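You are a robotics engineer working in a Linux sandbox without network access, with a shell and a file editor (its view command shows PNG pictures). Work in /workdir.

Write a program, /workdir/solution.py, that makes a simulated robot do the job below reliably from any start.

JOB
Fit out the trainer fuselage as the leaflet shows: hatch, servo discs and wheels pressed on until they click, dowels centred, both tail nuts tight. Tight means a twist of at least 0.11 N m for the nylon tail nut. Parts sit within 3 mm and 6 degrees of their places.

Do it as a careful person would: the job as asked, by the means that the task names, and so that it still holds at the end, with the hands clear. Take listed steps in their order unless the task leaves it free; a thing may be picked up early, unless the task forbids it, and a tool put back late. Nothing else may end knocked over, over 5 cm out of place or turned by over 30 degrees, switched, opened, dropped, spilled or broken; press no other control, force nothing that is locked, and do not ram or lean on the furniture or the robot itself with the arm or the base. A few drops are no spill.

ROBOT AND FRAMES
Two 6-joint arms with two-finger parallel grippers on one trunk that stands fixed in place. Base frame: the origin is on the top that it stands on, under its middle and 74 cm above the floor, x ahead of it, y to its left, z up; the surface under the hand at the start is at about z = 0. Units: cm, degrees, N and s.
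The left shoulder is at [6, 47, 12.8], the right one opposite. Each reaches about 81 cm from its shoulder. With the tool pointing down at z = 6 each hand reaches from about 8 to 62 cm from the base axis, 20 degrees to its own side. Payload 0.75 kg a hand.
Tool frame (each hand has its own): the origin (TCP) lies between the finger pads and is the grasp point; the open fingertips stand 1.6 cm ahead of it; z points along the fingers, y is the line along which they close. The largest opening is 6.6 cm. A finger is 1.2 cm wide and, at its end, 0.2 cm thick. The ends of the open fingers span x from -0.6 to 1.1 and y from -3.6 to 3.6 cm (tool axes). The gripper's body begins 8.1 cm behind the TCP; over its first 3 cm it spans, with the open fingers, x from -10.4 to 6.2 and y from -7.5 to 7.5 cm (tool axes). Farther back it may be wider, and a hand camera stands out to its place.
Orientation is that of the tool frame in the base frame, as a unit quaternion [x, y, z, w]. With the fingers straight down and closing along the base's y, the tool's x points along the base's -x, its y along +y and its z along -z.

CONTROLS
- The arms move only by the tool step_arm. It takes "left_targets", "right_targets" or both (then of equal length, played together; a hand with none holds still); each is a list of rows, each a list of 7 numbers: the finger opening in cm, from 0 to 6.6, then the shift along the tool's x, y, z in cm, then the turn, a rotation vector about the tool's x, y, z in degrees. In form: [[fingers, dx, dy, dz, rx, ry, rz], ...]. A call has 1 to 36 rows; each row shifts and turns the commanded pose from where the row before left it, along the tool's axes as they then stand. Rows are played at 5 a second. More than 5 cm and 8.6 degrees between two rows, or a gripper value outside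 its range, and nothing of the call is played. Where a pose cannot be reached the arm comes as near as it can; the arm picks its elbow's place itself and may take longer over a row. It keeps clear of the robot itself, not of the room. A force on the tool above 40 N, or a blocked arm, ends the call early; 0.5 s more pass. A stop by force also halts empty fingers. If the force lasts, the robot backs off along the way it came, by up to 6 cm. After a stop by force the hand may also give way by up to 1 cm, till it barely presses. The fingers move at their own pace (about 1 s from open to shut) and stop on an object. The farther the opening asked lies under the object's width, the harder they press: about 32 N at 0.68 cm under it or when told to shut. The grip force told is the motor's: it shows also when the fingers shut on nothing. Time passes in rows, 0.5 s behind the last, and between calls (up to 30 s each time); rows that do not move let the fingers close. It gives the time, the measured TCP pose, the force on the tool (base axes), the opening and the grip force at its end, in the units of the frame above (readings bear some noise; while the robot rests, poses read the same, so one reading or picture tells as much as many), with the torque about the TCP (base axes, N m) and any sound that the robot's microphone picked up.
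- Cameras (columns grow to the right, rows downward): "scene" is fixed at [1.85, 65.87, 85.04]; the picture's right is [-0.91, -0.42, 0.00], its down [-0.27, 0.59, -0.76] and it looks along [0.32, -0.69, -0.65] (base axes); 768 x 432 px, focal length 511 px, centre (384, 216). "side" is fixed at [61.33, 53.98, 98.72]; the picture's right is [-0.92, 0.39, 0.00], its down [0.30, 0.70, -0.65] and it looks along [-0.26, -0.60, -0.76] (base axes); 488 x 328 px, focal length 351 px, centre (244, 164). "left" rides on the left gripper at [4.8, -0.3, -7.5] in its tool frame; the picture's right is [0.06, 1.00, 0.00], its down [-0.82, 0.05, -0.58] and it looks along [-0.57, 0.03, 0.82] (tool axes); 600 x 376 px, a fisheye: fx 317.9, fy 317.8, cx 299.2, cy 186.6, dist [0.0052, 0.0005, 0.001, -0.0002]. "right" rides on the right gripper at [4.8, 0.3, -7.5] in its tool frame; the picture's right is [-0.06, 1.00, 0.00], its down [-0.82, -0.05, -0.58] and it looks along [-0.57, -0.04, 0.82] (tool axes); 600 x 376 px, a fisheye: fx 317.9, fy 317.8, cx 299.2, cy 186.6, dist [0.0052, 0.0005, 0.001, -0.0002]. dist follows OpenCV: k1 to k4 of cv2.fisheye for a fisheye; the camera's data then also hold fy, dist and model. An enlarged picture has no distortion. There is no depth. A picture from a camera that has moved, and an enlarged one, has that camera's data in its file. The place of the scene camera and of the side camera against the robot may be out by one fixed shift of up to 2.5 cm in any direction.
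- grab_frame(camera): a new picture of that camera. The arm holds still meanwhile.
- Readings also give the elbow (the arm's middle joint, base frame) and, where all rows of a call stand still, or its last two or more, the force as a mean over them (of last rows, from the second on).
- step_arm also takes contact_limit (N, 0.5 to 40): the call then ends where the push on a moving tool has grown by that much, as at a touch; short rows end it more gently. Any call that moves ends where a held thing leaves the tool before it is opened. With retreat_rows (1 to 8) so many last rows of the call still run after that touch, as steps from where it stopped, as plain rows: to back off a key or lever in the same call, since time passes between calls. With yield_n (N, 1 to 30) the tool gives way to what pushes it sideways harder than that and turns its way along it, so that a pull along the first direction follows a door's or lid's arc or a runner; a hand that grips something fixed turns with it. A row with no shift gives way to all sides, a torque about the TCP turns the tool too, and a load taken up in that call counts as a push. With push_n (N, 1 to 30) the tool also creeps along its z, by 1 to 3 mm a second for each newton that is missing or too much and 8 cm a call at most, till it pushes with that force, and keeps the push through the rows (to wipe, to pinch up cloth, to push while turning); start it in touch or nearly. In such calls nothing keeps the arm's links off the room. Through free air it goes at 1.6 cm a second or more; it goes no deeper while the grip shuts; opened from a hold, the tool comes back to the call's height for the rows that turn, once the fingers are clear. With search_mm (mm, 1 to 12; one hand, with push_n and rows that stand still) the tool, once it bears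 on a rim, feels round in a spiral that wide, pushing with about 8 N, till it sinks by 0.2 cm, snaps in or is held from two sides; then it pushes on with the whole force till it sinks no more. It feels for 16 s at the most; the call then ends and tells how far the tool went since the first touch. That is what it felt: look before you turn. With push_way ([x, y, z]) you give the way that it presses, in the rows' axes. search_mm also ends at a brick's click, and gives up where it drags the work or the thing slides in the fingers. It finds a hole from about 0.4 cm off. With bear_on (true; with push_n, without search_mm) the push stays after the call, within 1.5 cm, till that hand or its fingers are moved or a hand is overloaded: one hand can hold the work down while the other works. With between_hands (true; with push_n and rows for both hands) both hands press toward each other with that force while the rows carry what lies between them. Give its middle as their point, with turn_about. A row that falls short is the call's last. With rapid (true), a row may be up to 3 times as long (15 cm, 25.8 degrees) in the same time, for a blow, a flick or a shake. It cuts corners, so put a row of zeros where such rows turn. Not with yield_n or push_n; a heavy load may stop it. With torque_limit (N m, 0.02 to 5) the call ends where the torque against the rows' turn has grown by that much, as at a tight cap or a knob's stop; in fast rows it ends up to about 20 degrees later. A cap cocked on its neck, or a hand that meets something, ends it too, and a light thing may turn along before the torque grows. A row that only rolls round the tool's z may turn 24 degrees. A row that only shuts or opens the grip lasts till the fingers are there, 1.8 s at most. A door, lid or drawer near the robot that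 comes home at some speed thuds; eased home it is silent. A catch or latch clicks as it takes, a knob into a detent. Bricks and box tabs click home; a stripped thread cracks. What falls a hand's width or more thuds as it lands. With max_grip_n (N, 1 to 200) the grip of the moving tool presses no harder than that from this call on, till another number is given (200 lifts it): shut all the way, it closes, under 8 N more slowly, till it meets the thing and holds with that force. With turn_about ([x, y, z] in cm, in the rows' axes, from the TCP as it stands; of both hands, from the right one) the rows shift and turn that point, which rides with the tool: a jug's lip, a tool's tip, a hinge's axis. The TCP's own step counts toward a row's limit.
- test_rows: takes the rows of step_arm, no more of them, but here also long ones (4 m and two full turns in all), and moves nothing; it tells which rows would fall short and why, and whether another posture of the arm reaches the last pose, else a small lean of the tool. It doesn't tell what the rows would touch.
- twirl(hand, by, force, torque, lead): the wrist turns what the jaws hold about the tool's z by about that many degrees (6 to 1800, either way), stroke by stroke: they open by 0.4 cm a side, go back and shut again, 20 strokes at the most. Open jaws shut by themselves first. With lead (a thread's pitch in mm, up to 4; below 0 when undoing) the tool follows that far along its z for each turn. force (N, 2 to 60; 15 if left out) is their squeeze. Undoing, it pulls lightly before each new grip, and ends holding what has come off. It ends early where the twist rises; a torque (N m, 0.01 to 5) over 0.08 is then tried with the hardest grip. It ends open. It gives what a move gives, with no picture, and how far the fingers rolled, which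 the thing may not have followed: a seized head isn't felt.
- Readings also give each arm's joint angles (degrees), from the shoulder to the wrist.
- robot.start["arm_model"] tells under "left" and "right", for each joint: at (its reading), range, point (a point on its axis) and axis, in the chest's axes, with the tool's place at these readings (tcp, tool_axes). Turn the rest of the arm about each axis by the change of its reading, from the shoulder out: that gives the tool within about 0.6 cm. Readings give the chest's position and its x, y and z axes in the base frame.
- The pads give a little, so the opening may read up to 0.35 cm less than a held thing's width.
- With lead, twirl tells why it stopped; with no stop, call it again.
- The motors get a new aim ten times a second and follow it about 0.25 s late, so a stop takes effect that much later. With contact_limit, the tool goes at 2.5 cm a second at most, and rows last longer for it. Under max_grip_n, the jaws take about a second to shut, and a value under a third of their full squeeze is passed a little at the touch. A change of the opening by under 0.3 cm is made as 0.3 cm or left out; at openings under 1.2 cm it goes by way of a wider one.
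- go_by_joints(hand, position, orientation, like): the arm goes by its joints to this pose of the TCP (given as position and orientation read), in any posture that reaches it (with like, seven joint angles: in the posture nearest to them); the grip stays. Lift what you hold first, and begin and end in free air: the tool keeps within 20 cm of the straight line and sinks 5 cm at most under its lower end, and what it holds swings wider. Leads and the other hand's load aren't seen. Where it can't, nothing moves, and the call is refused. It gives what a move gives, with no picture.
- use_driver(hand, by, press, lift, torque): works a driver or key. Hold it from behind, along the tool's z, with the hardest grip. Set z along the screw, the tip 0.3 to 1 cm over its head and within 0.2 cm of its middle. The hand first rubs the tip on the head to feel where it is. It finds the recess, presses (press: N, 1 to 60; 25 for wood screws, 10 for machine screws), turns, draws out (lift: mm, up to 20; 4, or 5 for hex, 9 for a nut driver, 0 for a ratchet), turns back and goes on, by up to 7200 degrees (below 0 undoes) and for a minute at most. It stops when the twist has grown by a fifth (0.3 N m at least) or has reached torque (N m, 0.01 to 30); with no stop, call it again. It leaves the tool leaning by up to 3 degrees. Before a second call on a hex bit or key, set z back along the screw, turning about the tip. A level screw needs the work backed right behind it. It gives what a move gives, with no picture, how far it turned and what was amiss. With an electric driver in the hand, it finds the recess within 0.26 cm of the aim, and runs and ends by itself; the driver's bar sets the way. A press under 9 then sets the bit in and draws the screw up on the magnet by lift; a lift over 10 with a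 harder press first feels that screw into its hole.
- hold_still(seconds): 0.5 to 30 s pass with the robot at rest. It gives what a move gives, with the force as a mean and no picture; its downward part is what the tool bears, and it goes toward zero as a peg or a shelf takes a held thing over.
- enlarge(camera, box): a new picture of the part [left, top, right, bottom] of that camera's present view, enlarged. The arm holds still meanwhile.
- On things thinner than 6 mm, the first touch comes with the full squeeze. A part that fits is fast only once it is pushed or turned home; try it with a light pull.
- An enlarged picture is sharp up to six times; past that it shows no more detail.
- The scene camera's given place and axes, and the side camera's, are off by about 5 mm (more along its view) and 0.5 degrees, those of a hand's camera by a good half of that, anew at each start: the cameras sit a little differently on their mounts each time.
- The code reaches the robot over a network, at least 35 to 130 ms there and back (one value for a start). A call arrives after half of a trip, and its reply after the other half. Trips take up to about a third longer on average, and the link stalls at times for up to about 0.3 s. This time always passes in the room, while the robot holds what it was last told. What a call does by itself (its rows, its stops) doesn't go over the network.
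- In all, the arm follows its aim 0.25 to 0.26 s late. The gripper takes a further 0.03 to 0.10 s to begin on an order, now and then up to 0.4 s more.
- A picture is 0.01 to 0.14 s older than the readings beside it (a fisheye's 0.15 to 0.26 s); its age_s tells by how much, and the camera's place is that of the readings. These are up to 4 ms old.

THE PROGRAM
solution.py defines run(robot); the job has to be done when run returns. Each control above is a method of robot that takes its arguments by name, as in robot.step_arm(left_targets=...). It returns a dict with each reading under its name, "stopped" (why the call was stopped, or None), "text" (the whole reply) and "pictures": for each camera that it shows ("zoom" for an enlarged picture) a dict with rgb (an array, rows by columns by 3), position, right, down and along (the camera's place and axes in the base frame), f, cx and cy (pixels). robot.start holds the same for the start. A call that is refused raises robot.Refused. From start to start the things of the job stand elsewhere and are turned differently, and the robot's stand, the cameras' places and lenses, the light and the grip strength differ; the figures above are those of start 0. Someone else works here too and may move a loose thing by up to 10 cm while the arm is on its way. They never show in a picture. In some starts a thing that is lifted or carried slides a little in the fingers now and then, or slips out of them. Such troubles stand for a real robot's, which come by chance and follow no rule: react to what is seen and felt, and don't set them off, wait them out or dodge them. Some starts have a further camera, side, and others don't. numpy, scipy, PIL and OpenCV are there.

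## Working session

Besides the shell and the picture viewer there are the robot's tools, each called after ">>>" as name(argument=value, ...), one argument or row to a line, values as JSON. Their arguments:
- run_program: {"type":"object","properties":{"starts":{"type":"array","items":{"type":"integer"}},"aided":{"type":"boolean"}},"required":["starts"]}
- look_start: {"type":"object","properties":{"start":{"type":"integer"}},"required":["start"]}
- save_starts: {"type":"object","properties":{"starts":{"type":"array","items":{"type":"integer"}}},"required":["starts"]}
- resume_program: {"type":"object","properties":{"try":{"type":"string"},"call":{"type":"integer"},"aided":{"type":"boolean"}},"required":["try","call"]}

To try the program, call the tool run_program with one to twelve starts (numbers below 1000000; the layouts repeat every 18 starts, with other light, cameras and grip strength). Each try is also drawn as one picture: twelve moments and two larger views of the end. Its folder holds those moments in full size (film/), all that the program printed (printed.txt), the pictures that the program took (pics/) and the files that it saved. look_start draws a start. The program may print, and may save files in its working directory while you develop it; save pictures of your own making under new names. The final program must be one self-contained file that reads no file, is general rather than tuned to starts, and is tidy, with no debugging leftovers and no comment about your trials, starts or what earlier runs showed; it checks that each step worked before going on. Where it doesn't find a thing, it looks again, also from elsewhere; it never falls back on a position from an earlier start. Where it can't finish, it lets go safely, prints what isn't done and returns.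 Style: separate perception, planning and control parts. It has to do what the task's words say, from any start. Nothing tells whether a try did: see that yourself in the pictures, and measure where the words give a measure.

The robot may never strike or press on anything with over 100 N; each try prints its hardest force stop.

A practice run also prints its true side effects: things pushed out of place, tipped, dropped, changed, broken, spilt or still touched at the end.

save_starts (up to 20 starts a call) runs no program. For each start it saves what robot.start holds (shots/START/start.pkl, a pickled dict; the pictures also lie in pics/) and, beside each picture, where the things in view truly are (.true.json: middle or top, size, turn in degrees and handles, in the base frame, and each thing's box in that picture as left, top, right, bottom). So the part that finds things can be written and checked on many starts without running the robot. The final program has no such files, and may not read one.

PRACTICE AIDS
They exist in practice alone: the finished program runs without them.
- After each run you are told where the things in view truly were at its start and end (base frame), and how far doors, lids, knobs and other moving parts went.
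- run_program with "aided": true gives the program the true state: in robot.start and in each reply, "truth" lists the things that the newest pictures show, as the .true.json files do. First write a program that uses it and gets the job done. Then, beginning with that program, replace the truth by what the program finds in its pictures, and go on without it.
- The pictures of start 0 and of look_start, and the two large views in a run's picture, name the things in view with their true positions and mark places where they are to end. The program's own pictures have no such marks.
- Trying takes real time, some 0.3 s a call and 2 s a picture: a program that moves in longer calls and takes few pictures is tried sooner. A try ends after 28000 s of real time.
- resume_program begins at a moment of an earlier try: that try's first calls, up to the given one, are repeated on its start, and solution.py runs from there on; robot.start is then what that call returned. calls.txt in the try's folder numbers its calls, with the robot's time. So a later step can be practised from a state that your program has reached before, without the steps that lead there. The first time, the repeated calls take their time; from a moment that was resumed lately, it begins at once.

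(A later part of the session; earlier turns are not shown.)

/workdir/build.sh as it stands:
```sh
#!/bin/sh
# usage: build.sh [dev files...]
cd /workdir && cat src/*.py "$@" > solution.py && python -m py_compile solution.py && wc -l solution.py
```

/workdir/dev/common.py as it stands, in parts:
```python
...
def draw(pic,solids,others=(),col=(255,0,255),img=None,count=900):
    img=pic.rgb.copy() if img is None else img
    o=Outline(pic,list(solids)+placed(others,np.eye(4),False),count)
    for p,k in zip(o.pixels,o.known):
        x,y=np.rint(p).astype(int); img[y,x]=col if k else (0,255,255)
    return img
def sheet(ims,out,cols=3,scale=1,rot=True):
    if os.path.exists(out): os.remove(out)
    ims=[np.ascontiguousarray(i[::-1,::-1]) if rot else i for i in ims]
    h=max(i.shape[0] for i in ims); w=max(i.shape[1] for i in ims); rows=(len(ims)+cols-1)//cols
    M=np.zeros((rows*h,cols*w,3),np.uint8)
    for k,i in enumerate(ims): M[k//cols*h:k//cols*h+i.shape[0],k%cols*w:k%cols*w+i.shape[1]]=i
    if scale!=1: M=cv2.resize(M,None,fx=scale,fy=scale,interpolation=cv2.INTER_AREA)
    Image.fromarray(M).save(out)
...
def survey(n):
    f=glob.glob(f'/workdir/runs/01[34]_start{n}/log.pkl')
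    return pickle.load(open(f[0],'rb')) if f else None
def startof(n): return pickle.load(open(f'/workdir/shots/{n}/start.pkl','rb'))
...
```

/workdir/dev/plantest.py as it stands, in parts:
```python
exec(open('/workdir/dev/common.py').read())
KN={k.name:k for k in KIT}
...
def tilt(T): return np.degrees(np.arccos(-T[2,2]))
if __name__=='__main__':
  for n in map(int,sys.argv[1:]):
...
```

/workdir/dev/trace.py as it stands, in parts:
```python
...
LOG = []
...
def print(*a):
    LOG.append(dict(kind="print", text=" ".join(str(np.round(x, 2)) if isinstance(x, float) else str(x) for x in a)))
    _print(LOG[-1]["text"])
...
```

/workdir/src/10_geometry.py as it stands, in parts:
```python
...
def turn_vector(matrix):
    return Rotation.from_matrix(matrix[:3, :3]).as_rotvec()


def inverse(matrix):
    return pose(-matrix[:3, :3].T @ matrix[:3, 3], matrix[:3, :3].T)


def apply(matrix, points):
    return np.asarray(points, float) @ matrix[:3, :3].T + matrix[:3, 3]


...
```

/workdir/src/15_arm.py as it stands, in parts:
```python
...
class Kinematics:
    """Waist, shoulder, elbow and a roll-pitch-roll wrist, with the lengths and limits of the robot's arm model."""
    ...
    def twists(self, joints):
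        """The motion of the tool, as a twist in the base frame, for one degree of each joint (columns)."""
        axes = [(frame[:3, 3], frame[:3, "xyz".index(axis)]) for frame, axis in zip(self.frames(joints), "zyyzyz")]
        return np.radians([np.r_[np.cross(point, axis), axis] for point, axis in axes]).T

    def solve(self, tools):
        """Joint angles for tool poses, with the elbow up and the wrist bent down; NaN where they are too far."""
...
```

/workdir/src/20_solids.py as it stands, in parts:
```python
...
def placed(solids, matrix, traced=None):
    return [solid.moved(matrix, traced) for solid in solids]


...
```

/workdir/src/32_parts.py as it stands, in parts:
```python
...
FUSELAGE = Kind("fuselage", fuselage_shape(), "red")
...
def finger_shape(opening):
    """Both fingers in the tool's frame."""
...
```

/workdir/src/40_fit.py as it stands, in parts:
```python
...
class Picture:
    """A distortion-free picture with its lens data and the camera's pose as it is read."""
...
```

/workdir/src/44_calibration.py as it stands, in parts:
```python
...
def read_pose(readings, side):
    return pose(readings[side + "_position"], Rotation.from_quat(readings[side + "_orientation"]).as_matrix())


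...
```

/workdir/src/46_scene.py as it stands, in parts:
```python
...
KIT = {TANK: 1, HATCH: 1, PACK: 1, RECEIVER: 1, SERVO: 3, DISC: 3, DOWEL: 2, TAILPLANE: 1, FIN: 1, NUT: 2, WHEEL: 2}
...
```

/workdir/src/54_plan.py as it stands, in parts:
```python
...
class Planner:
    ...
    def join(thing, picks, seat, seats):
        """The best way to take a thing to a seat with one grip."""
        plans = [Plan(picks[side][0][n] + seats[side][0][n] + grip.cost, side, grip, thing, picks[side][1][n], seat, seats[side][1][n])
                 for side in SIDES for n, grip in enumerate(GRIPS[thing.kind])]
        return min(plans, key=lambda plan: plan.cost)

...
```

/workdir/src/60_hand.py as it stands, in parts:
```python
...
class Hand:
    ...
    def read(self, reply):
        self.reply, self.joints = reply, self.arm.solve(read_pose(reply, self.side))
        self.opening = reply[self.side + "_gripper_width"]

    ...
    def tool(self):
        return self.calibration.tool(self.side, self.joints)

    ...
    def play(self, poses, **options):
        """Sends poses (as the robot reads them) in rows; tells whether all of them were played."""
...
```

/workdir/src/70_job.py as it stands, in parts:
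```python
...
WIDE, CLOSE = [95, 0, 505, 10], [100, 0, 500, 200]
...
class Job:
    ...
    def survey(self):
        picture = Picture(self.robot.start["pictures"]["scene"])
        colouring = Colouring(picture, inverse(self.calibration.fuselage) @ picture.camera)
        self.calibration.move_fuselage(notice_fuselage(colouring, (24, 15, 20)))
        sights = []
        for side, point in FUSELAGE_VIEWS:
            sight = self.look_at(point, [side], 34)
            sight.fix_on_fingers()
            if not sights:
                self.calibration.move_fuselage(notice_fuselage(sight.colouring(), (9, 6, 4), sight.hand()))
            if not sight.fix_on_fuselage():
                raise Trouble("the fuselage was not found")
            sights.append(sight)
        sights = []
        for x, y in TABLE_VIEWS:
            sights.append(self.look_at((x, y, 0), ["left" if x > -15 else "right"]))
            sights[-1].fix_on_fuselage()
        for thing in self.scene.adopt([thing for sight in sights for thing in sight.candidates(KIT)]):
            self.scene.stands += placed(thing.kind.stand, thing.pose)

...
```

```bash
cd /workdir && cat > dev/show.py <<'EOF'
exec(open('/workdir/dev/common.py').read())
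KN={k.name:k for k in [FUSELAGE,*KIT]}
def load(r):
    d=sorted(glob.glob(f'/workdir/runs/{r}*'))[0]; return pickle.load(open(d+'/log.pkl','rb'))
def pic(L,n):
    s=[l for l in L if l['kind']=='sight'][n]; return Picture({**s['data'],'rgb':cv2.imdecode(s['data']['rgb'],1)})
def overlay(L,n,gamma=0.8):
    p=pic(L,n); s=[l for l in L if l['kind']=='sight'][n]; img=(255*(p.rgb/255.)**gamma).astype(np.uint8)
    for l in L:
        if l['kind']=='fit' and l['sight']==n:
            sol=KN[l['name']].solids if l['name'] in KN else finger_shape(s['opening'])
            img=draw(p,placed(sol,l['pose']),img=img,count=300,col=(255,0,255) if l['name']!='fuselage' else (0,255,0))
    img=np.ascontiguousarray(img[::-1,::-1]); cv2.putText(img,str(n),(5,20),0,.7,(255,255,0),2); return img
def text(L,a=0,b=9999):
    for i,l in enumerate(L):
        if not a<=i<b: continue
        by='/'.join(l.get('by','').split('/')[-3:])
        if l['kind']=='play':
            r=l['reply']; s=l['side']; T=l['tool']
            print(i,f"t{r['t']} {s[0]} {by} n{l['n']}",l['options'] or '','tip',apply(T,[.3,0,1.6]),'lag',l['joints']-l['aim'],''.join('-+'[w] for w in l['ways']),'F',np.array(r[s+'_force']),f"o{r[s+'_gripper_width']}",r['stopped'] or '',r.get('sound') or '')
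        elif l['kind']=='fit':
            d=inverse(l['guess'])@l['pose']; c=KN[l['name']].centre if l['name'] in KN and l['name']!='fuselage' else inverse(l['guess'])[:3,:]@[0,0,12,1]
            print(i,f"  fit s{l['sight']} {l['name']} q{l['quality']:.2f} n{l['count']} s{l['surprise']:.1f} d",apply(d,c)-c,np.degrees(turn_vector(d)))
        elif l['kind']=='homed': print(i,'  homed',l['miss'])
        elif l['kind']=='print': print(i,'>>',l['text'][:200])
if __name__=='__main__':
    L=load(sys.argv[1])
    if len(sys.argv)>2 and sys.argv[2]=='p': 
        ns=list(map(int,sys.argv[3:])); sheet([overlay(L,n) for n in ns],'/workdir/v/a.png',3 if len(ns)!=4 else 2,1 if len(ns)<=6 else .8,rot=False)
    else: text(L,*map(int,sys.argv[2:]))
EOF
python dev/show.py 015 | cut -c1-210; python dev/show.py 015 p 11 12 13 14 15
```

```text
0 t3.7 l go/travel/run n11  tip [45.74 16.79 28.16] lag [-0.09  0.08 -0.21  0.06 -0.15  0.03] +-++++ F [ 3.8 -0.8  3.3] o6.6  
1 t6.5 r go/travel/run n11  tip [-27.09   5.7   34.93] lag [-0.05  0.1   0.08 -0.33  0.39  0.43] ++---- F [-4.6 -3.7 -5.4] o6.6  
3   fit s0 fingers q0.76 n424 s2.1 d [ 0.12  0.4  -0.12] [-0.04 -0.42 -0.27]
4   fit s0 fuselage q0.79 n650 s1.8 d [-0.64 -0.76 -0.25] [ 2.19 -1.31 -2.92]
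5 t10.4 r go/travel/run n13  tip [-49.93  -0.01  35.32] lag [ 0.31  0.23 -0.2   0.24  0.45 -0.17] -+-+++ F [-7.4  0.8 -7.4] o6.6  
7   fit s1 fingers q0.76 n423 s0.5 d [-0.01  0.01 -0.01] [-0.02 -0.07 -0.01]
8   fit s1 fuselage q0.89 n475 s3.7 d [-0.32  1.59  0.02] [-0.02 -0.82  0.44]
9 t15.0 r go/travel/run n19  tip [-44.11  17.39  28.25] lag [-0.1  -0.03 -0.31  0.02  0.19  0.38] +-+--- F [ 3.5 -1.1  4.3] o6.6  
10 t20.6 l go/travel/run n25  tip [ 0.99  6.97 33.47] lag [-0.13 -0.11  0.96  1.    0.06  0.05] -+-+-+ F [-4.3  7.2 -5.8] o6.6  
12   fit s2 fingers q0.77 n404 s1.4 d [-0.01  0.03 -0.38] [ 0.12 -0.2   0.02]
13   fit s2 fuselage q0.70 n559 s1.4 d [ 0.32 -0.48 -0.69] [ 1.49 -1.77 -0.3 ]
14 t23.3 l go/travel/run n10  tip [16.78 -4.27 27.69] lag [-0.58  1.06 -0.01  0.58 -0.   -0.08] +-+-++ F [ 5.8 -3.5  1.6] o6.6  
16   fit s3 fuselage q0.71 n404 s2.2 d [-0.06 -0.21  0.07] [-0.06 -0.17  0.18]
17 t26.2 l go/travel/run n11  tip [15.49 12.37 29.37] lag [-0.34  0.78  0.14  1.08 -0.24 -0.31] --+-+- F [ 3.8 -3.1  1.7] o6.6  
19   fit s4 fuselage q0.68 n454 s1.0 d [ 0.04  0.01 -0.05] [ 0.01 -0.09 -0.06]
20 t29.1 l go/travel/run n11  tip [14.53 27.33 29.33] lag [-0.76  0.62  0.14  1.4  -0.01 -0.68] --+--+ F [ 1.4 -4.4  4.1] o6.6  
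22   fit s5 fuselage q0.84 n359 s1.2 d [-0.07  0.02 -0.05] [-0.08  0.   -0.06]
23 t32.2 l go/travel/run n12  tip [-0.48 23.37 28.56] lag [-0.23  0.11  0.82  1.29  0.3  -0.48] -+---+ F [-2.   5.7 -3.6] o6.6  
25   fit s6 fuselage q0.78 n519 s1.0 d [ 0.01  0.07 -0.05] [ 0.02 -0.01  0.02]
26 t37.9 l go/travel/run n25  tip [44.2  16.26 28.46] lag [-0.28  0.02 -0.22 -0.15 -0.32 -0.15] +-+-++ F [ 2.3 -0.9  1.7] o6.6  
27 t41.7 r go/travel/run n16  tip [-22.55  19.36  28.78] lag [ 0.17 -0.28  0.63 -0.61 -0.06  0.38] ++-++- F [-2.9 -4.5 -4.4] o6.6  
29   fit s7 fuselage q0.88 n572 s1.6 d [0.08 0.06 0.05] [-0.17 -0.18  0.12]
30 t45.7 r go/travel/run n16  tip [-45.04  16.53  28.88] lag [ 0.05  0.18 -0.43 -0.01  0.01 -0.1 ] --+++- F [3.3 0.3 4. ] o6.6  
32   fit s8 fuselage q0.89 n341 s1.8 d [-0.03  0.06 -0.13] [ 0.03 -0.03 -0.1 ]
33 t49.4 r go/travel/run n15  tip [-64.61  14.45  29.12] lag [-0.41 -0.24  0.84  0.87  0.08 -0.5 ] -+---+ F [-2.4  3.3 -3.5] o6.6  
35   fit s9 fuselage q0.80 n477 s1.3 d [ 0.05 -0.04  0.05] [0.01 0.16 0.1 ]
36 t53.1 r go/travel/run n14  tip [-66.58  -1.23  29.31] lag [-0.9   0.1   0.23  0.82  0.33 -0.21] ++--++ F [-6.3  2.8 -5.4] o6.6  
38   fit s10 fuselage q0.77 n647 s1.2 d [ 0.04  0.03 -0.02] [ 0.09  0.11 -0.03]
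39 >> [] [44.45  2.31 89.99]
40 t86.0 r go/travel/run n30  tip [-26.91  17.     5.66] lag [-0.35 -0.28 -0.5  -0.68  0.41  0.61] +++--- F [0.9 0.4 1.6] o4.6  
42   fit s11 battery pack q0.95 n183 s2.3 d [-0.07 -0.07  0.09] [ 0.72 -0.12 -0.09]
43 t87.8 r pick/home_in/run n6  tip [-26.71  17.17   3.71] lag [ 0.36 -0.42 -0.43 -0.66  0.29  0.03] -++--+ F [0.4 1.1 2.3] o4.6  
44 t89.6 r pick/home_in/run n6  tip [-27.08  16.83   3.58] lag [ 0.13 -0.46 -0.18 -0.52 -0.1  -0.24] -++--+ F [0.5 1.7 2.6] o4.6  
45   homed [-0.07 -0.04 -0.09]
46 t90.7 r fit_part/pick/slide n3  tip [-27.08  16.56   1.76] lag [-0.18 -0.28 -0.6  -0.1   0.37 -0.5 ] -++--+ F [0.4 1.3 2.5] o4.6  
47 t91.7 r fit_part/pick/set_fingers n1  tip [-27.08  16.51   1.75] lag [-0.22 -0.3  -0.55 -0.16  0.18 -0.38] -++--+ F [1.4 2.6 7.3] o2.92  
48 t93.1 r fit_part/pick/slide n4  tip [-27.27  16.47   3.82] lag [ 0.2   0.85  0.44 -0.69  0.06  0.51] ---++- F [-0.5  0.2 -4.7] o2.92  
49 t98.1 r go/travel/run n21  tip [-15.83  -0.06  15.16] lag [ 0.46  0.17  0.25 -0.42  0.35  0.18] -+-++- F [-6.5 -5.3 -4. ] o2.92  
51   fit s12 battery pack q0.80 n226 s1.0 d [ 0.06 -0.04  0.04] [-2.   -0.41 -0.67]
52   fit s12 fuselage q0.74 n270 s2.2 d [-0.08 -0.09  0.1 ] [-0.05 -0.45 -0.03]
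53 t100.0 r insert/home_in/run n6  tip [-15.95  -0.17  13.85] lag [-0.43  0.15 -0.68 -0.34  0.21 -0.08] +++--+ F [1.  0.3 0.6] o2.92  
54 t101.8 r insert/home_in/run n6  tip [-15.96   0.05  13.32] lag [-0.31  0.14 -0.2  -0.26 -0.08 -0.27] +++--+ F [2.6 1.4 1.3] o2.92  
55 t103.8 r insert/home_in/run n7  tip [-16.01  -0.1   13.67] lag [-0.35  0.14 -0.4  -0.18  0.15 -0.06] +++--+ F [2.5 1.3 1.2] o2.92  
56   homed [-0.01  0.    0.1 ]
58   fit s13 battery pack q0.82 n219 s0.6 d [ 0.01 -0.01  0.01] [1.19 0.57 0.03]
59   fit s13 fuselage q0.79 n237 s0.9 d [-0.02  0.01  0.02] [-0.03 -0.03 -0.  ]
60 t105.7 r insert/home_in/run n6  tip [-15.99  -0.09  12.73] lag [-0.23  1.29 -0.74 -0.42  0.5  -0.13] +++--+ F [5.8 5.  0.1] o2.92  
61 t107.6 r insert/home_in/run n7  tip [-16.12  -0.19  13.46] lag [-0.43  1.43 -0.79 -0.35  0.54 -0.1 ] +++--+ F [7.5 5.5 0.4] o2.92  
62 t109.4 r insert/home_in/run n6  tip [-15.95   0.01  13.39] lag [-0.32  1.41 -0.44 -0.35  0.24 -0.32] +++--+ F [7.1 6.  0.5] o2.92  
63   homed [ 0.06  0.09 -0.17]
64 t111.3 r fit_part/insert/slide n7  tip [-15.97  -0.1   12.24] lag [-0.21  0.7  -0.91 -0.54  0.72 -0.05] +++--+ F [3.1 1.1 1.4] o2.92  
65 >> battery pack miss [ 0.06 -0.04  0.58]
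66 t112.3 r fit_part/insert/set_fingers n1  tip [-15.96  -0.09  12.02] lag [-0.19  0.75 -0.57 -0.55  0.33  0.09] +++--+ F [4.6 3.1 1.4] o3.73  
67 t114.0 r fit_part/insert/slide n6  tip [-15.98   0.3   14.95] lag [-0.34  1.37  0.25 -0.46  0.29  0.3 ] +---+- F [-0.5  0.3 -2.6] o3.73  
69   fit s14 fuselage q0.72 n294 s0.8 d [ 0.   -0.01  0.02] [-0.   -0.04  0.  ]
70   fit s14 battery pack q0.96 n150 s5.4 d [-0.1   0.08 -1.06] [1.18 0.02 0.16]
71 >> battery pack seen 0.96 [-0.03  0.06 -0.48] 0.64 -0.01
72 t118.4 r go/travel/run n17  tip [-21.43  12.8    4.11] lag [-0.39  0.94 -0.61 -0.54  0.18 -0.2 ] +-+--+ F [ 3.8  3.8 -0.5] o4.42  
74   fit s15 receiver q0.01 n290 s0.3 d [ 0.09  0.   -0.  ] [-0.   -0.    1.08]
75 >> Traceback (most recent call last):
  File "solution.py", line 1592, in run
    globals().get("experiment", _run)(robot)
    ~~~~~~~~~~~~~~~~~~~~~~~~~~~~~~~~~^^^^^^^
  File "solution.py", line 1601, in
```

View /workdir/v/a.png

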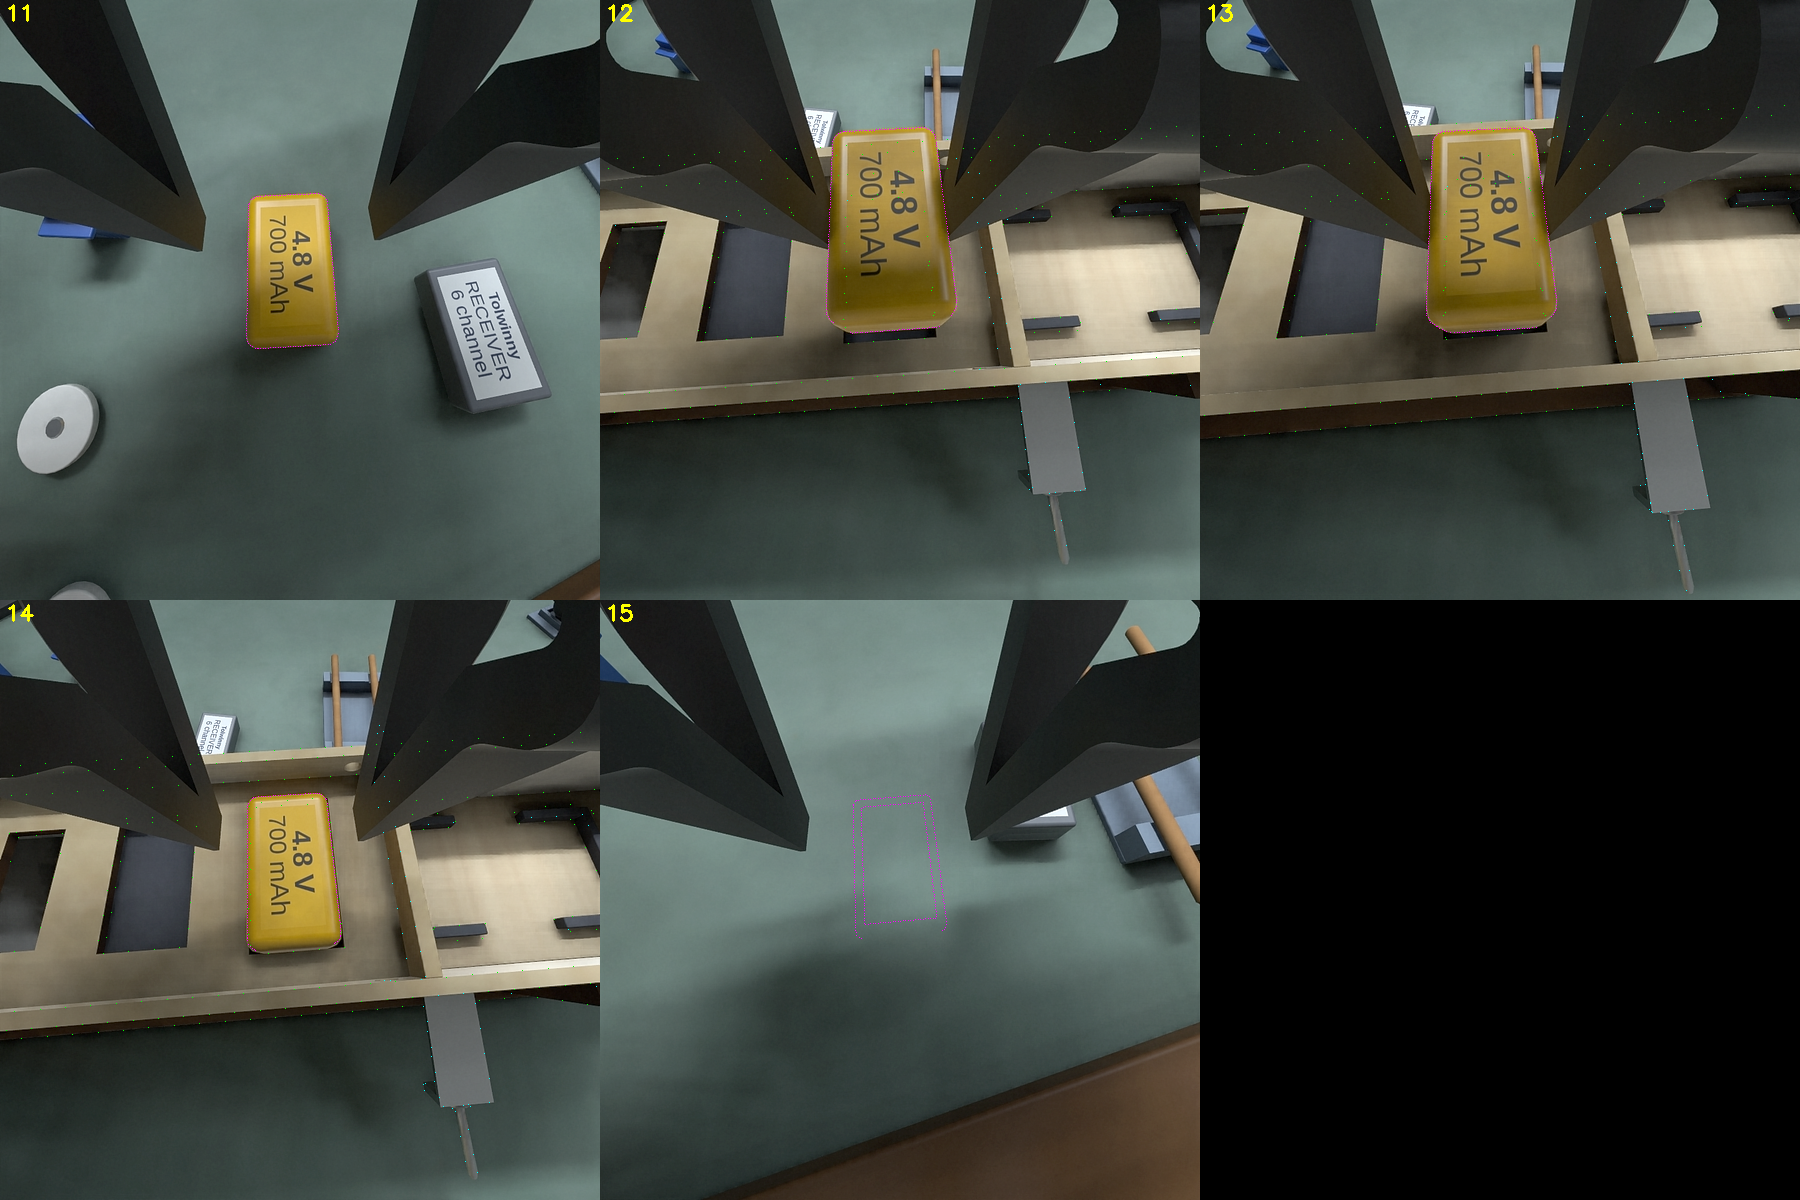

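```bash
cd /workdir && cat > /tmp/l.py <<'EOF'
exec(open('/workdir/dev/show.py').read().split("if __name__")[0])
L=load('015'); s=startof(0)
print([l for l in L if l['kind']=='play'][12]['reply'])
for side in ('right',):
    K=Kinematics(s,side)
    for i,l in enumerate(L):
        if l['kind']=='play' and l['side']==side:
            r=l['reply']; q=l['joints']; T=K.tool(q); F=np.array(r[side+'_force']); M=np.array(r[side+'_moment'])*100+np.cross(T[:3,3],F)
            tau=K.twists(q).T@np.r_[F,M]/np.radians(1)/100
            A=K.tool(l['aim'])
            print(i,''.join('-+'[w] for w in l['ways']),'q',q.round(0),'lag',q-l['aim'],'tau',tau,'dq',(np.array(r[side+'_joint angles'])[[0,1,3,4,5,6]]-q).round(1))
EOF
python /tmp/l.py | cut -c1-1200
```

```text
{'stopped': None, 'text': "t: 49.4\nleft_position: [27.53, 46.67, 29.8]\nleft_orientation: [0.002, 0.999, -0.012, 0.043]\nleft_force: [1.6, -0.6, 2.1]\nleft_moment: [0.0, 0.02, 0.06]\nleft_gripper_width: 6.6\nleft_finger_force: 0.1\nleft_joint angles: [-0.4, -28.7, 0.0, 103.8, 1.4, 100.0, -0.4]\nleft_elbow: [-3.2, 46.88, 42.02]\nright_position: [30.02, -61.71, 30.59]\nright_orientation: [0.269, 0.96, 0.009, 0.081]\nright_force: [-2.4, 3.3, -3.5]\nright_moment: [0.01, 0.07, -0.03]\nright_gripper_width: 6.6\nright_finger_force: 0.2\nright_joint angles: [-34.2, -18.6, 0.0, 94.7, 3.9, 95.4, -2.3]\nright_elbow: [2.8, -44.78, 43.11]\nright joints allow a turn about the tool's z of: [170.0, -170.0]\nchest position: [0.01, 0.03, 12.81]\nchest axes: [[1.0, 0.0, 0.0], [0.0, 1.0, 0.0], [0.0, 0.0, 1.0]]", 't': 49.4, 'left_position': [27.53, 46.67, 29.8], 'left_orientation': [0.002, 0.999, -0.012, 0.043], 'left_force': [1.6, -0.6, 2.1], 'left_moment': [0.0, 0.02, 0.06], 'left_gripper_width': 6.6, 'left_finger_force': 0.1, 'left_joint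 angles': [-0.4, -28.7, 0.0, 103.8, 1.4, 100.0, -0.4], 'left_elbow': [-3.2, 46.88, 42.02], 'right_position': [30.02, -61.71, 30.59], 'right_orientation': [0.269, 0.
1 ++---- q [33.  1. 64. -0. 95.  0.] lag [-0.05  0.1   0.08 -0.33  0.39  0.43] tau [-0.27  0.86  2.27 -0.03  1.54  0.04] dq [-0.   0.1 -0.  -0.   0.1 -0. ]
5 -+-+++ q [ -1.  10.  49.   2. 112.   3.] lag [ 0.31  0.23 -0.2   0.24  0.45 -0.17] tau [0.28 1.12 2.41 0.06 1.64 0.02] dq [-0.   0.  -0.  -0.   0.1 -0.1]
9 +-+--- q [ 15. -29. 104.   0. 100.  -0.] lag [-0.1  -0.03 -0.31  0.02  0.19  0.38] tau [-0.36 -0.32 -1.63 -0.33 -0.62 -0.06] dq [ 0.2  0.   0.  -0.   0.   0.1]
27 ++-++- q [ 54.  -4.  80.   2. 105.  -2.] lag [ 0.17 -0.28  0.63 -0.61 -0.06  0.38] tau [-0.11  0.46  1.9  -0.09  1.    0.05] dq [-0.   0.  -0.1 -0.   0.1 -0. ]
30 --+++- q [  9. -23.  98.   4. 106.  -3.] lag [ 0.05  0.18 -0.43 -0.01  0.01 -0.1 ] tau [-0.15 -0.22 -1.46 -0.06 -0.56  0.07] dq [ 0.   0.  -0.1 -0.1  0.   0. ]
33 -+---+ q [-34. -19.  95.   4.  95.  -2.] lag [-0.41 -0.24  0.84  0.87  0.08 -0.5 ] tau [0.41 0.37 1.67 0.2  0.92 0.03] dq [ 0.1  0.  -0.1 -0.   0.1  0. ]
36 ++--++ q [-24.  11.  61.   3. 100.  -2.] lag [-0.9   0.1   0.23  0.82  0.33 -0.21] tau [ 0.07  1.    2.34 -0.06  1.45 -0.03] dq [ 0.1  0.1 -0.2 -0.1  0.2 -0. ]
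40 +++--- q [  51.   -3.  126.   -7.   56. -107.] lag [-0.35 -0.28 -0.5  -0.68  0.41  0.61] tau [-0.15 -0.58 -0.78 -0.16 -0.21  0.03] dq [ 0.  -0.1  0.1 -0.  -0.1 -0.1]
43 -++--+ q [  51.   -1.  127.   -5.   52. -109.] lag [ 0.36 -0.42 -0.43 -0.66  0.29  0.03] tau [ 0.18 -0.73 -0.93 -0.03 -0.18 -0.05] dq [ 0.1 -0.1 -0.  -0.1  0.1 -0. ]
44 -++--+ q [  50.   -1.  127.   -5.   52. -109.] lag [ 0.13 -0.46 -0.18 -0.52 -0.1  -0.24] tau [ 0.28 -0.82 -1.16  0.01 -0.25 -0.05] dq [ 0.1  0.  -0.  -0.2  0.   0.1]
46 -++--+ q [  49.    2.  128.   -5.   49. -109.] lag [-0.18 -0.28 -0.6  -0.1   0.37 -0.5 ] tau [ 0.2  -0.79 -0.99  0.05 -0.18 -0.03] dq [ 0.   0.  -0.  -0.1 -0.1  0. ]
47 -++--+ q [  49.    2.  128.   -5.   49. -109.] lag [-0.22 -0.3  -0.55 -0.16  0.18 -0.38] tau [ 0.25 -2.41 -2.75  0.04 -0.52 -0.02] dq [ 0.1  0.   0.  -0.1 -0.1  0.1]
48 ---++- q [  49.   -0.  126.   -5.   54. -110.] lag [ 0.2   0.85  0.44 -0.69  0.06  0.51] tau [ 0.13  1.4   1.18  0.11 -0.    0.02] dq [ 0.   0.  -0.1 -0.1  0.1  0. ]
49 -+-++- q [  43.   27.   63.   -2.   86. -138.] lag [ 0.46  0.17  0.25 -0.42  0.35  0.18] tau [0.11 1.61 2.85 0.18 1.64 0.08] dq [ 0.  -0.   0.  -0.1 -0.1 -0. ]
53 +++--+ q [  42.   28.   64.   -0.   85. -139.] lag [-0.43  0.15 -0.68 -0.34  0.21 -0.08] tau [-0.22 -0.2  -0.31 -0.13 -0.12 -0.  ] dq [-0.   0.1 -0.1 -0.   0.  -0.1]
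54 +++--+ q [  42.   28.   65.   -1.   84. -139.] lag [-0.31  0.14 -0.2  -0.26 -0.08 -0.27] tau [-0.27 -0.52 -0.95 -0.09 -0.51 -0.07] dq [ 0.1  0.  -0.1 -0.   0.1 -0. ]
55 +++--+ q [  42.   28.   65.   -1.   85. -139.] lag [-0.35  0.14 -0.4  -0.18  0.15 -0.06] tau [-0.28 -0.5  -0.92 -0.09 -0.52 -0.06] dq [ 0.   0.  -0.1 -0.   0.1 -0. ]
60 +++--+ q [  42.   28.   67.   -1.   83. -139.] lag [-0.23  1.29 -0.74 -0.42  0.5  -0.13] tau [-0.    0.09 -1.71  0.01 -1.51 -0.04] dq [ 0.  -0.1  0.2  0.  -0.1 -0.1]
61 +++--+ q [  42.   27.   67.   -1.   83. -139.] lag [-0.43  1.43 -0.79 -0.35  0.54 -0.1 ] tau [-0.36  0.05 -2.11 -0.18 -1.81 -0.04] dq [ 0. -0. -0. -0. -0.  0.]
62 +++--+ q [  42.   27.   67.   -1.   82. -139.] lag [-0.32  1.41 -0.44 -0.35  0.24 -0.32] tau [-0.05  0.   -2.15 -0.   -1.81 -0.05] dq [ 0.  -0.1  0.1 -0.  -0.1 -0.1]
64 +++--+ q [  42.   26.   70.   -1.   79. -138.] lag [-0.21  0.7  -0.91 -0.54  0.72 -0.05] tau [-0.58 -0.6  -1.08 -0.26 -0.56 -0.03] dq [ 0.   0.  -0.2 -0.1  0.2 -0. ]
66 +++--+ q [  42.   27.   70.   -1.   79. -138.] lag [-0.19  0.75 -0.57 -0.55  0.33  0.09] tau [-0.3  -0.58 -1.64 -0.2  -1.03 -0.06] dq [-0.  -0.  -0.  -0.1 -0.  -0.1]
67 +---+- q [  42.   26.   65.   -1.   85. -138.] lag [-0.34  1.37  0.25 -0.46  0.29  0.3 ] tau [ 0.3   1.21  0.77  0.08 -0.02 -0.02] dq [-0.  -0.  -0.  -0.   0.1 -0. ]
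72 +-+--+ q [  51.   10.  112.   -5.   57. -115.] lag [-0.39  0.94 -0.61 -0.54  0.18 -0.2 ] tau [-0.06 -0.12 -1.7  -0.18 -0.98 -0.07] dq [ 0.1 -0.1 -0.  -0.1 -0.  -0. ]
```

```bash
cd /workdir && cat > dev/x2.py <<'EOF'
def experiment(robot):
    job = Job(robot); job.calibration.state[:2] = 44, 2.5; h = job.hands["right"]; K = h.arm
    q0 = np.array([42., 22, 62, -2, 92, -60]); T = K.tool(q0)
    def rep(tag, r):
        q = K.solve(read_pose(r, "right")); LOG.append(dict(kind="x", tag=tag, t=r["t"], q=q, aim=K.solve(h.command), F=r["right_force"]))
    r = robot.go_by_joints(hand="right", position=T[:3, 3].tolist(), orientation=Rotation.from_matrix(T[:3, :3]).as_quat().tolist(), like=[42., 22, 0, 62, -2, 92, -60])
    h.command = T; rep("gbj", r); print(r["text"][:120])
    def to(dq, n=1, tag=""):
        a = K.solve(h.command); h.play([K.tool(a + (q0 + dq - a) * (k + 1) / n) for k in range(n)]); rep(tag, h.reply)
    def wait(s): rep("wait", robot.hold_still(seconds=s))
    e = np.eye(6); one = np.ones(6); alt = np.array([1, 1, -1, 1, 1, 1.])
    wait(1); to(0 * one, 1, "zero")
    for sign in (1, -1):
        to(-sign * 4 * alt, 4, "back"); to(0 * one, 4, f"arrive{sign}"); to(0 * one, 1, "zero"); wait(0.5); wait(1); wait(3)
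        robot.enlarge(camera="right", box=CLOSE); to(0 * one, 1, "after pic")
    to(-4 * alt, 4, "back"); to(0 * one, 4, "arrive1")
    for j in (2, 0, 4):
        to(2 * e[j], 2, f"j{j+1}+"); to(0 * one, 2, f"j{j+1}0")
    to(-4 * alt, 4, "back")
    for k in range(-10, 11, 1): to(0.25 * k * alt, 1, f"up{k}")
    for k in range(9, -5, -1): to(0.25 * k * alt, 1, f"down{k}")
    for n in (1, 2, 10):
        to(-4 * alt, 4, "back"); to(0 * one, n, f"arrive in {n}")
EOF
./build.sh dev/trace.py dev/x2.py
```

```text
1619 solution.py
```

>>> run_program(
  starts=[0],
)

```text
start 0: the program ran to its end; ended at 71 s after 69 calls; force stops 0; side effects: none; picture: runs/016_start0/film.png
truly, at the start (base frame, cm): fuel tank middle [38.7, 19.0, 1.9], turned -83.0 degrees; receiver pack middle [27.3, -24.6, 1.4], turned -107.0 degrees; radio receiver middle [31.6, -19.0, 0.9], turned -101.0 degrees; tray servo middle [21.3, -30.7, 2.1], turned -113.0 degrees; tray servo middle [24.6, -38.7, 2.1], turned -91.0 degrees; tray servo middle [32.5, -47.5, 2.1], turned -87.0 degrees; wing dowel middle [29.9, -6.2, 1.9], turned -95.0 degrees; wing dowel middle [29.6, -9.4, 1.9], turned -95.0 degrees; tailplane middle [25.3, -65.3, 2.1], turned -100.0 degrees; tail fin middle [61.1, 17.4, 5.6], turned -122.0 degrees; tank hatch middle [30.8, 5.4, 1.1], turned -84.0 degrees; servo disc middle [29.3, -33.5, 0.5], turned -83.0 degrees; servo disc middle [34.6, -33.6, 0.5], turned -89.0 degrees; servo disc middle [30.9, -39.3, 0.5], turned -101.0 degrees; nylon tail nut middle [33.5, -54.9, 0.6], turned -64.0 degrees; nylon tail nut middle [19.2, -47.1, 0.6], turned -58.0 degrees
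truly, at the end (base frame, cm): fuel tank middle [38.7, 19.0, 1.9], turned -83.0 degrees; receiver pack middle [27.3, -24.6, 1.4], turned -107.0 degrees; radio receiver middle [31.6, -19.0, 0.9], turned -101.0 degrees; tray servo middle [21.3, -30.7, 2.1], turned -113.0 degrees; tray servo middle [24.6, -38.7, 2.1], turned -91.0 degrees; tray servo middle [32.5, -47.5, 2.1], turned -87.0 degrees; wing dowel middle [29.9, -6.2, 1.9], turned -95.0 degrees; wing dowel middle [29.6, -9.4, 1.9], turned -95.0 degrees; tailplane middle [25.3, -65.3, 2.1], turned -100.0 degrees; tail fin middle [61.1, 17.4, 5.6], turned -122.0 degrees; tank hatch middle [30.8, 5.4, 1.1], turned -84.0 degrees; servo disc middle [29.3, -33.5, 0.5], turned -83.0 degrees; servo disc middle [34.6, -33.6, 0.5], turned -89.0 degrees; servo disc middle [30.9, -39.3, 0.5], turned -101.0 degrees; nylon tail nut middle [33.5, -54.9, 0.6], turned -64.0 degrees; nylon tail nut middle [19.2, -47.1, 0.6], turned -58.0 degrees
t: 1.9
left_position: [39.62, 46.93, 27.47]
left_orientation: [0.0, 1.0, 0.001, -0.009]
left_force: [0.5, 0.0, 0.3]
left
real 49 cpu 1
```

```bash
cd /workdir && cat > /tmp/l.py <<'EOF'
exec(open('/workdir/dev/show.py').read().split("if __name__")[0])
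q0=np.array([42., 22, 62, -2, 92, -60])
for l in load(sys.argv[1]):
    if l['kind']=='x' and l['tag']!='back': print(f"{l['tag']:11s}{l['t']:6.1f} lag",' '.join(f'{v:5.2f}' for v in l['q']-l['aim']),' q',' '.join(f'{v:5.2f}' for v in l['q']-q0),l['F'])
EOF
python /tmp/l.py 016
```

```text
gbj           1.9 lag -0.23  0.39  1.06  0.05  0.16  0.53  q -0.23  0.39  1.06  0.05  0.16  0.53 [-5.5, -5.8, -2.8]
wait          3.5 lag -0.25  0.49  0.92  0.08  0.07  0.10  q -0.25  0.49  0.92  0.08  0.07  0.10 [-5.2, -4.9, -2.3]
zero          4.2 lag -0.24  0.51  0.87  0.08  0.10  0.11  q -0.24  0.51  0.87  0.08  0.10  0.11 [-5.4, -4.5, -2.7]
arrive1       6.9 lag -0.38  0.33  1.25 -0.21 -0.39 -0.35  q -0.38  0.33  1.25 -0.21 -0.39 -0.35 [-5.2, -7.0, -1.9]
zero          7.7 lag -0.34  0.57  0.86 -0.12 -0.09 -0.32  q -0.34  0.57  0.86 -0.12 -0.09 -0.32 [-6.9, -5.5, -3.1]
wait          8.7 lag -0.34  0.58  0.81 -0.12 -0.06 -0.31  q -0.34  0.58  0.81 -0.12 -0.06 -0.31 [-5.0, -5.7, -4.3]
wait         10.3 lag -0.33  0.54  0.86 -0.10 -0.18 -0.31  q -0.33  0.54  0.86 -0.10 -0.18 -0.31 [-4.4, -4.5, -2.2]
wait         13.8 lag -0.30  0.57  0.77 -0.10 -0.13 -0.27  q -0.30  0.57  0.77 -0.10 -0.13 -0.27 [-3.7, -4.6, -2.4]
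after pic    14.7 lag -0.29  0.59  0.74 -0.10 -0.12 -0.27  q -0.29  0.59  0.74 -0.10 -0.12 -0.27 [-3.8, -4.6, -0.9]
arrive-1     17.4 lag  0.12  2.00 -0.12  0.19  0.33  0.32  q  0.12  2.00 -0.12  0.19  0.33  0.32 [4.5, 5.0, 1.6]
zero         18.1 lag  0.11  1.99 -0.12  0.19  0.34  0.31  q  0.11  1.99 -0.12  0.19  0.34  0.31 [5.1, 5.7, 1.4]
wait         19.2 lag  0.10  1.97 -0.11  0.19  0.35  0.30  q  0.10  1.97 -0.11  0.19  0.35  0.30 [5.5, 5.5, 1.4]
wait         20.7 lag  0.08  1.94 -0.08  0.19  0.35  0.28  q  0.08  1.94 -0.08  0.19  0.35  0.28 [5.6, 4.8, 1.6]
wait         24.3 lag  0.10  1.81  0.08  0.09  0.19  0.30  q  0.10  1.81  0.08  0.09  0.19  0.30 [4.4, 5.0, 0.4]
after pic    25.1 lag  0.09  1.79  0.09  0.09  0.20  0.29  q  0.09  1.79  0.09  0.09  0.20  0.29 [4.1, 3.9, 1.0]
arrive1      27.9 lag -0.30  0.23  1.53 -0.37 -0.36 -0.27  q -0.30  0.23  1.53 -0.37 -0.36 -0.27 [-5.8, -6.8, -4.2]
j3+          28.9 lag -0.34  0.34  0.34  0.02 -0.05 -0.36  q -0.34  0.34  2.34  0.02 -0.05 -0.36 [1.2, 0.4, 1.6]
j30          29.9 lag -0.33  0.66  0.86  0.16  0.20 -0.30  q -0.33  0.66  0.86  0.16  0.20 -0.30 [-3.8, -4.5, -2.0]
j1+          30.9 lag -0.34  0.54  1.01  0.06 -0.15 -0.19  q  1.66  0.54  1.01  0.06 -0.15 -0.19 [-1.8, -3.6, -1.7]
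j10          31.9 lag  0.15  0.60  0.91  0.09 -0.13 -0.13  q  0.15  0.60  0.91  0.09 -0.13 -0.13 [-2.5, -2.1, -0.6]
j5+          32.8 lag  0.17  0.72  0.51 -0.03  0.33 -0.00  q  0.17  0.72  0.51 -0.03  2.33 -0.00 [-6.0, -4.9, -3.5]
j50          33.8 lag  0.20  0.61  0.68  0.05  0.32  0.06  q  0.20  0.61  0.68  0.05  0.32  0.06 [-4.8, -4.1, -3.0]
up-10        35.9 lag -0.47  0.34  1.29  0.09 -0.29 -0.65  q -2.97 -2.16  3.79 -2.41 -2.79 -3.15 [-5.6, -5.4, -3.9]
up-9         36.6 lag -0.45  0.31  1.31  0.01 -0.35 -0.37  q -2.70 -1.94  3.56 -2.24 -2.60 -2.62 [-7.1, -5.1, -3.0]
up-8         37.4 lag -0.26  0.44  0.99 -0.23 -0.01 -0.21  q -2.26 -1.56  2.99 -2.23 -2.01 -2.21 [-4.7, -5.2, -3.3]
up-7         38.2 lag -0.44  0.54  0.79  0.04  0.08 -0.13  q -2.19 -1.21  2.54 -1.71 -1.67 -1.88 [-6.3, -7.4, -2.5]
up-6         38.9 lag -0.42  0.51  0.87 -0.05  0.06 -0.21  q -1.92 -0.99  2.37 -1.55 -1.44 -1.71 [-6.4, -5.4, -2.9]
up-5         39.8 lag -0.24  0.52  0.86 -0.25  0.08 -0.19  q -1.49 -0.73  2.11 -1.50 -1.17 -1.44 [-5.7, -5.8, -3.5]
up-4         40.5 lag -0.22  0.47  1.03 -0.45 -0.03 -0.17  q -1.22 -0.53  2.03 -1.45 -1.03 -1.17 [-4.6, -5.4, -2.6]
up-3         41.3 lag -0.40  0.56  0.87 -0.07  0.15 -0.24  q -1.15 -0.19  1.62 -0.82 -0.60 -0.99 [-5.6, -5.7, -3.5]
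up-2         42.1 lag -0.27  0.62  0.77 -0.15  0.22 -0.11  q -0.77  0.12  1.27 -0.65 -0.28 -0.61 [-5.9, -6.3, -3.7]
up-1         42.8 lag -0.16  0.35  1.07 -0.30 -0.03 -0.16  q -0.41  0.10  1.32 -0.55 -0.28 -0.41 [-5.6, -4.9, -3.3]
up0          43.6 lag -0.27  0.26  1.14 -0.24 -0.09 -0.25  q -0.27  0.26  1.14 -0.24 -0.09 -0.25 [-5.7, -4.8, -2.7]
up1          44.4 lag -0.12  0.40  1.01 -0.45  0.03  0.06  q  0.13  0.65  0.76 -0.20  0.28  0.31 [-4.7, -5.2, -2.3]
up2          45.2 lag -0.32  0.23  1.29 -0.13 -0.24 -0.02  q  0.18  0.73  0.79  0.37  0.26  0.48 [-6.1, -5.3, -2.1]
up3          46.0 lag -0.27  0.27  1.28 -0.20 -0.25 -0.29  q  0.48  1.02  0.53  0.55  0.50  0.46 [-6.6, -6.2, -3.7]
up4          46.7 lag -0.36  0.23  1.41 -0.02 -0.40 -0.28  q  0.64  1.23  0.41  0.98  0.60  0.72 [-5.3, -6.0, -2.6]
up5          47.5 lag -0.29  0.46  1.01 -0.12 -0.00 -0.05  q  0.96  1.71 -0.24  1.13  1.25  1.20 [-5.5, -6.0, -3.7]
up6          48.2 lag -0.35  0.45  1.15  0.07 -0.20 -0.07  q  1.15  1.95 -0.35  1.57  1.30  1.43 [-6.7, -5.5, -3.2]
up7          49.0 lag -0.36  0.40  1.09 -0.10 -0.10 -0.31  q  1.39  2.15 -0.66  1.65  1.65  1.44 [-6.4, -6.3, -3.1]
up8          49.7 lag -0.40  0.48  1.07  0.09 -0.23 -0.33  q  1.60  2.48 -0.93  2.09  1.77  1.67 [-6.3, -6.5, -3.2]
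up9          50.5 lag -0.37  0.57  0.80 -0.09  0.06 -0.05  q  1.88  2.82 -1.45  2.16  2.31  2.20 [-6.6, -6.9, -2.7]
up10         51.2 lag -0.24  0.54  0.95 -0.27  0.04 -0.24  q  2.26  3.04 -1.55  2.23  2.54  2.26 [-6.2, -6.9, -2.3]
down9        52.0 lag  0.00  0.72  0.77  0.01  0.06  0.00  q  2.25  2.97 -1.48  2.26  2.31  2.25 [-1.9, -2.6, -1.7]
down8        52.8 lag  0.26  1.08  0.67  0.18 -0.30  0.26  q  2.26  3.08 -1.33  2.18  1.70  2.26 [5.7, 5.3, 3.0]
down7        53.5 lag  0.26  1.29  0.57  0.43 -0.16  0.18  q  2.01  3.04 -1.18  2.18  1.59  1.93 [3.6, 3.7, 0.8]
down6        54.3 lag  0.37  1.54  0.28  0.10  0.17  0.16  q  1.87  3.04 -1.22  1.60  1.67  1.66 [2.8, 3.8, 0.7]
down5        55.0 lag  0.36  1.73  0.10  0.26  0.27  0.15  q  1.61  2.98 -1.15  1.51  1.52  1.40 [6.2, 6.2, 2.3]
down4        55.8 lag  0.43  1.66  0.40  0.23 -0.21  0.04  q  1.43  2.66 -0.60  1.23  0.79  1.04 [7.5, 7.8, 2.5]
down3        56.6 lag  0.48  1.96  0.09 -0.02  0.33  0.22  q  1.23  2.71 -0.66  0.73  1.08  0.97 [3.6, 3.4, -0.6]
down2        57.5 lag  0.44  1.91  0.08 -0.03  0.02  0.33  q  0.94  2.41 -0.42  0.47  0.52  0.83 [5.3, 7.1, 2.6]
down1        58.3 lag  0.29  2.10 -0.21  0.23  0.35  0.19  q  0.54  2.35 -0.46  0.48  0.60  0.44 [5.9, 6.6, 2.4]
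down0        59.0 lag  0.44  2.12 -0.17 -0.04  0.23  0.15  q  0.44  2.12 -0.17 -0.04  0.23  0.15 [7.1, 6.9, 1.4]
down-1       59.8 lag  0.37  2.24 -0.42  0.24  0.48  0.08  q  0.12  1.99 -0.17 -0.01  0.23 -0.17 [7.1, 7.3, 2.2]
down-2       60.6 lag  0.32  1.97  0.01  0.34  0.09  0.36  q -0.18  1.47  0.51 -0.16 -0.41 -0.14 [6.6, 6.3, 4.0]
down-3       61.3 lag  0.46  1.80  0.18 -0.05 -0.01  0.31  q -0.29  1.05  0.93 -0.80 -0.76 -0.44 [7.5, 7.0, 2.5]
down-4       62.1 lag  0.23  1.82  0.09  0.25  0.17  0.09  q -0.77  0.82  1.09 -0.75 -0.83 -0.91 [6.3, 5.7, 2.2]
arrive in 1  64.4 lag -0.04  0.32  1.35 -0.17 -0.11 -0.26  q -0.04  0.32  1.35 -0.17 -0.11 -0.26 [-6.0, -6.2, -2.9]
arrive in 2  66.7 lag  0.02 -0.08  1.97 -0.24 -0.57 -0.27  q  0.02 -0.08  1.97 -0.24 -0.57 -0.27 [-5.9, -6.4, -3.4]
arrive in 10  70.6 lag -0.35  0.49  1.09 -0.04  0.00 -0.32  q -0.35  0.49  1.09 -0.04  0.00 -0.32 [-5.5, -5.9, -3.4]
```

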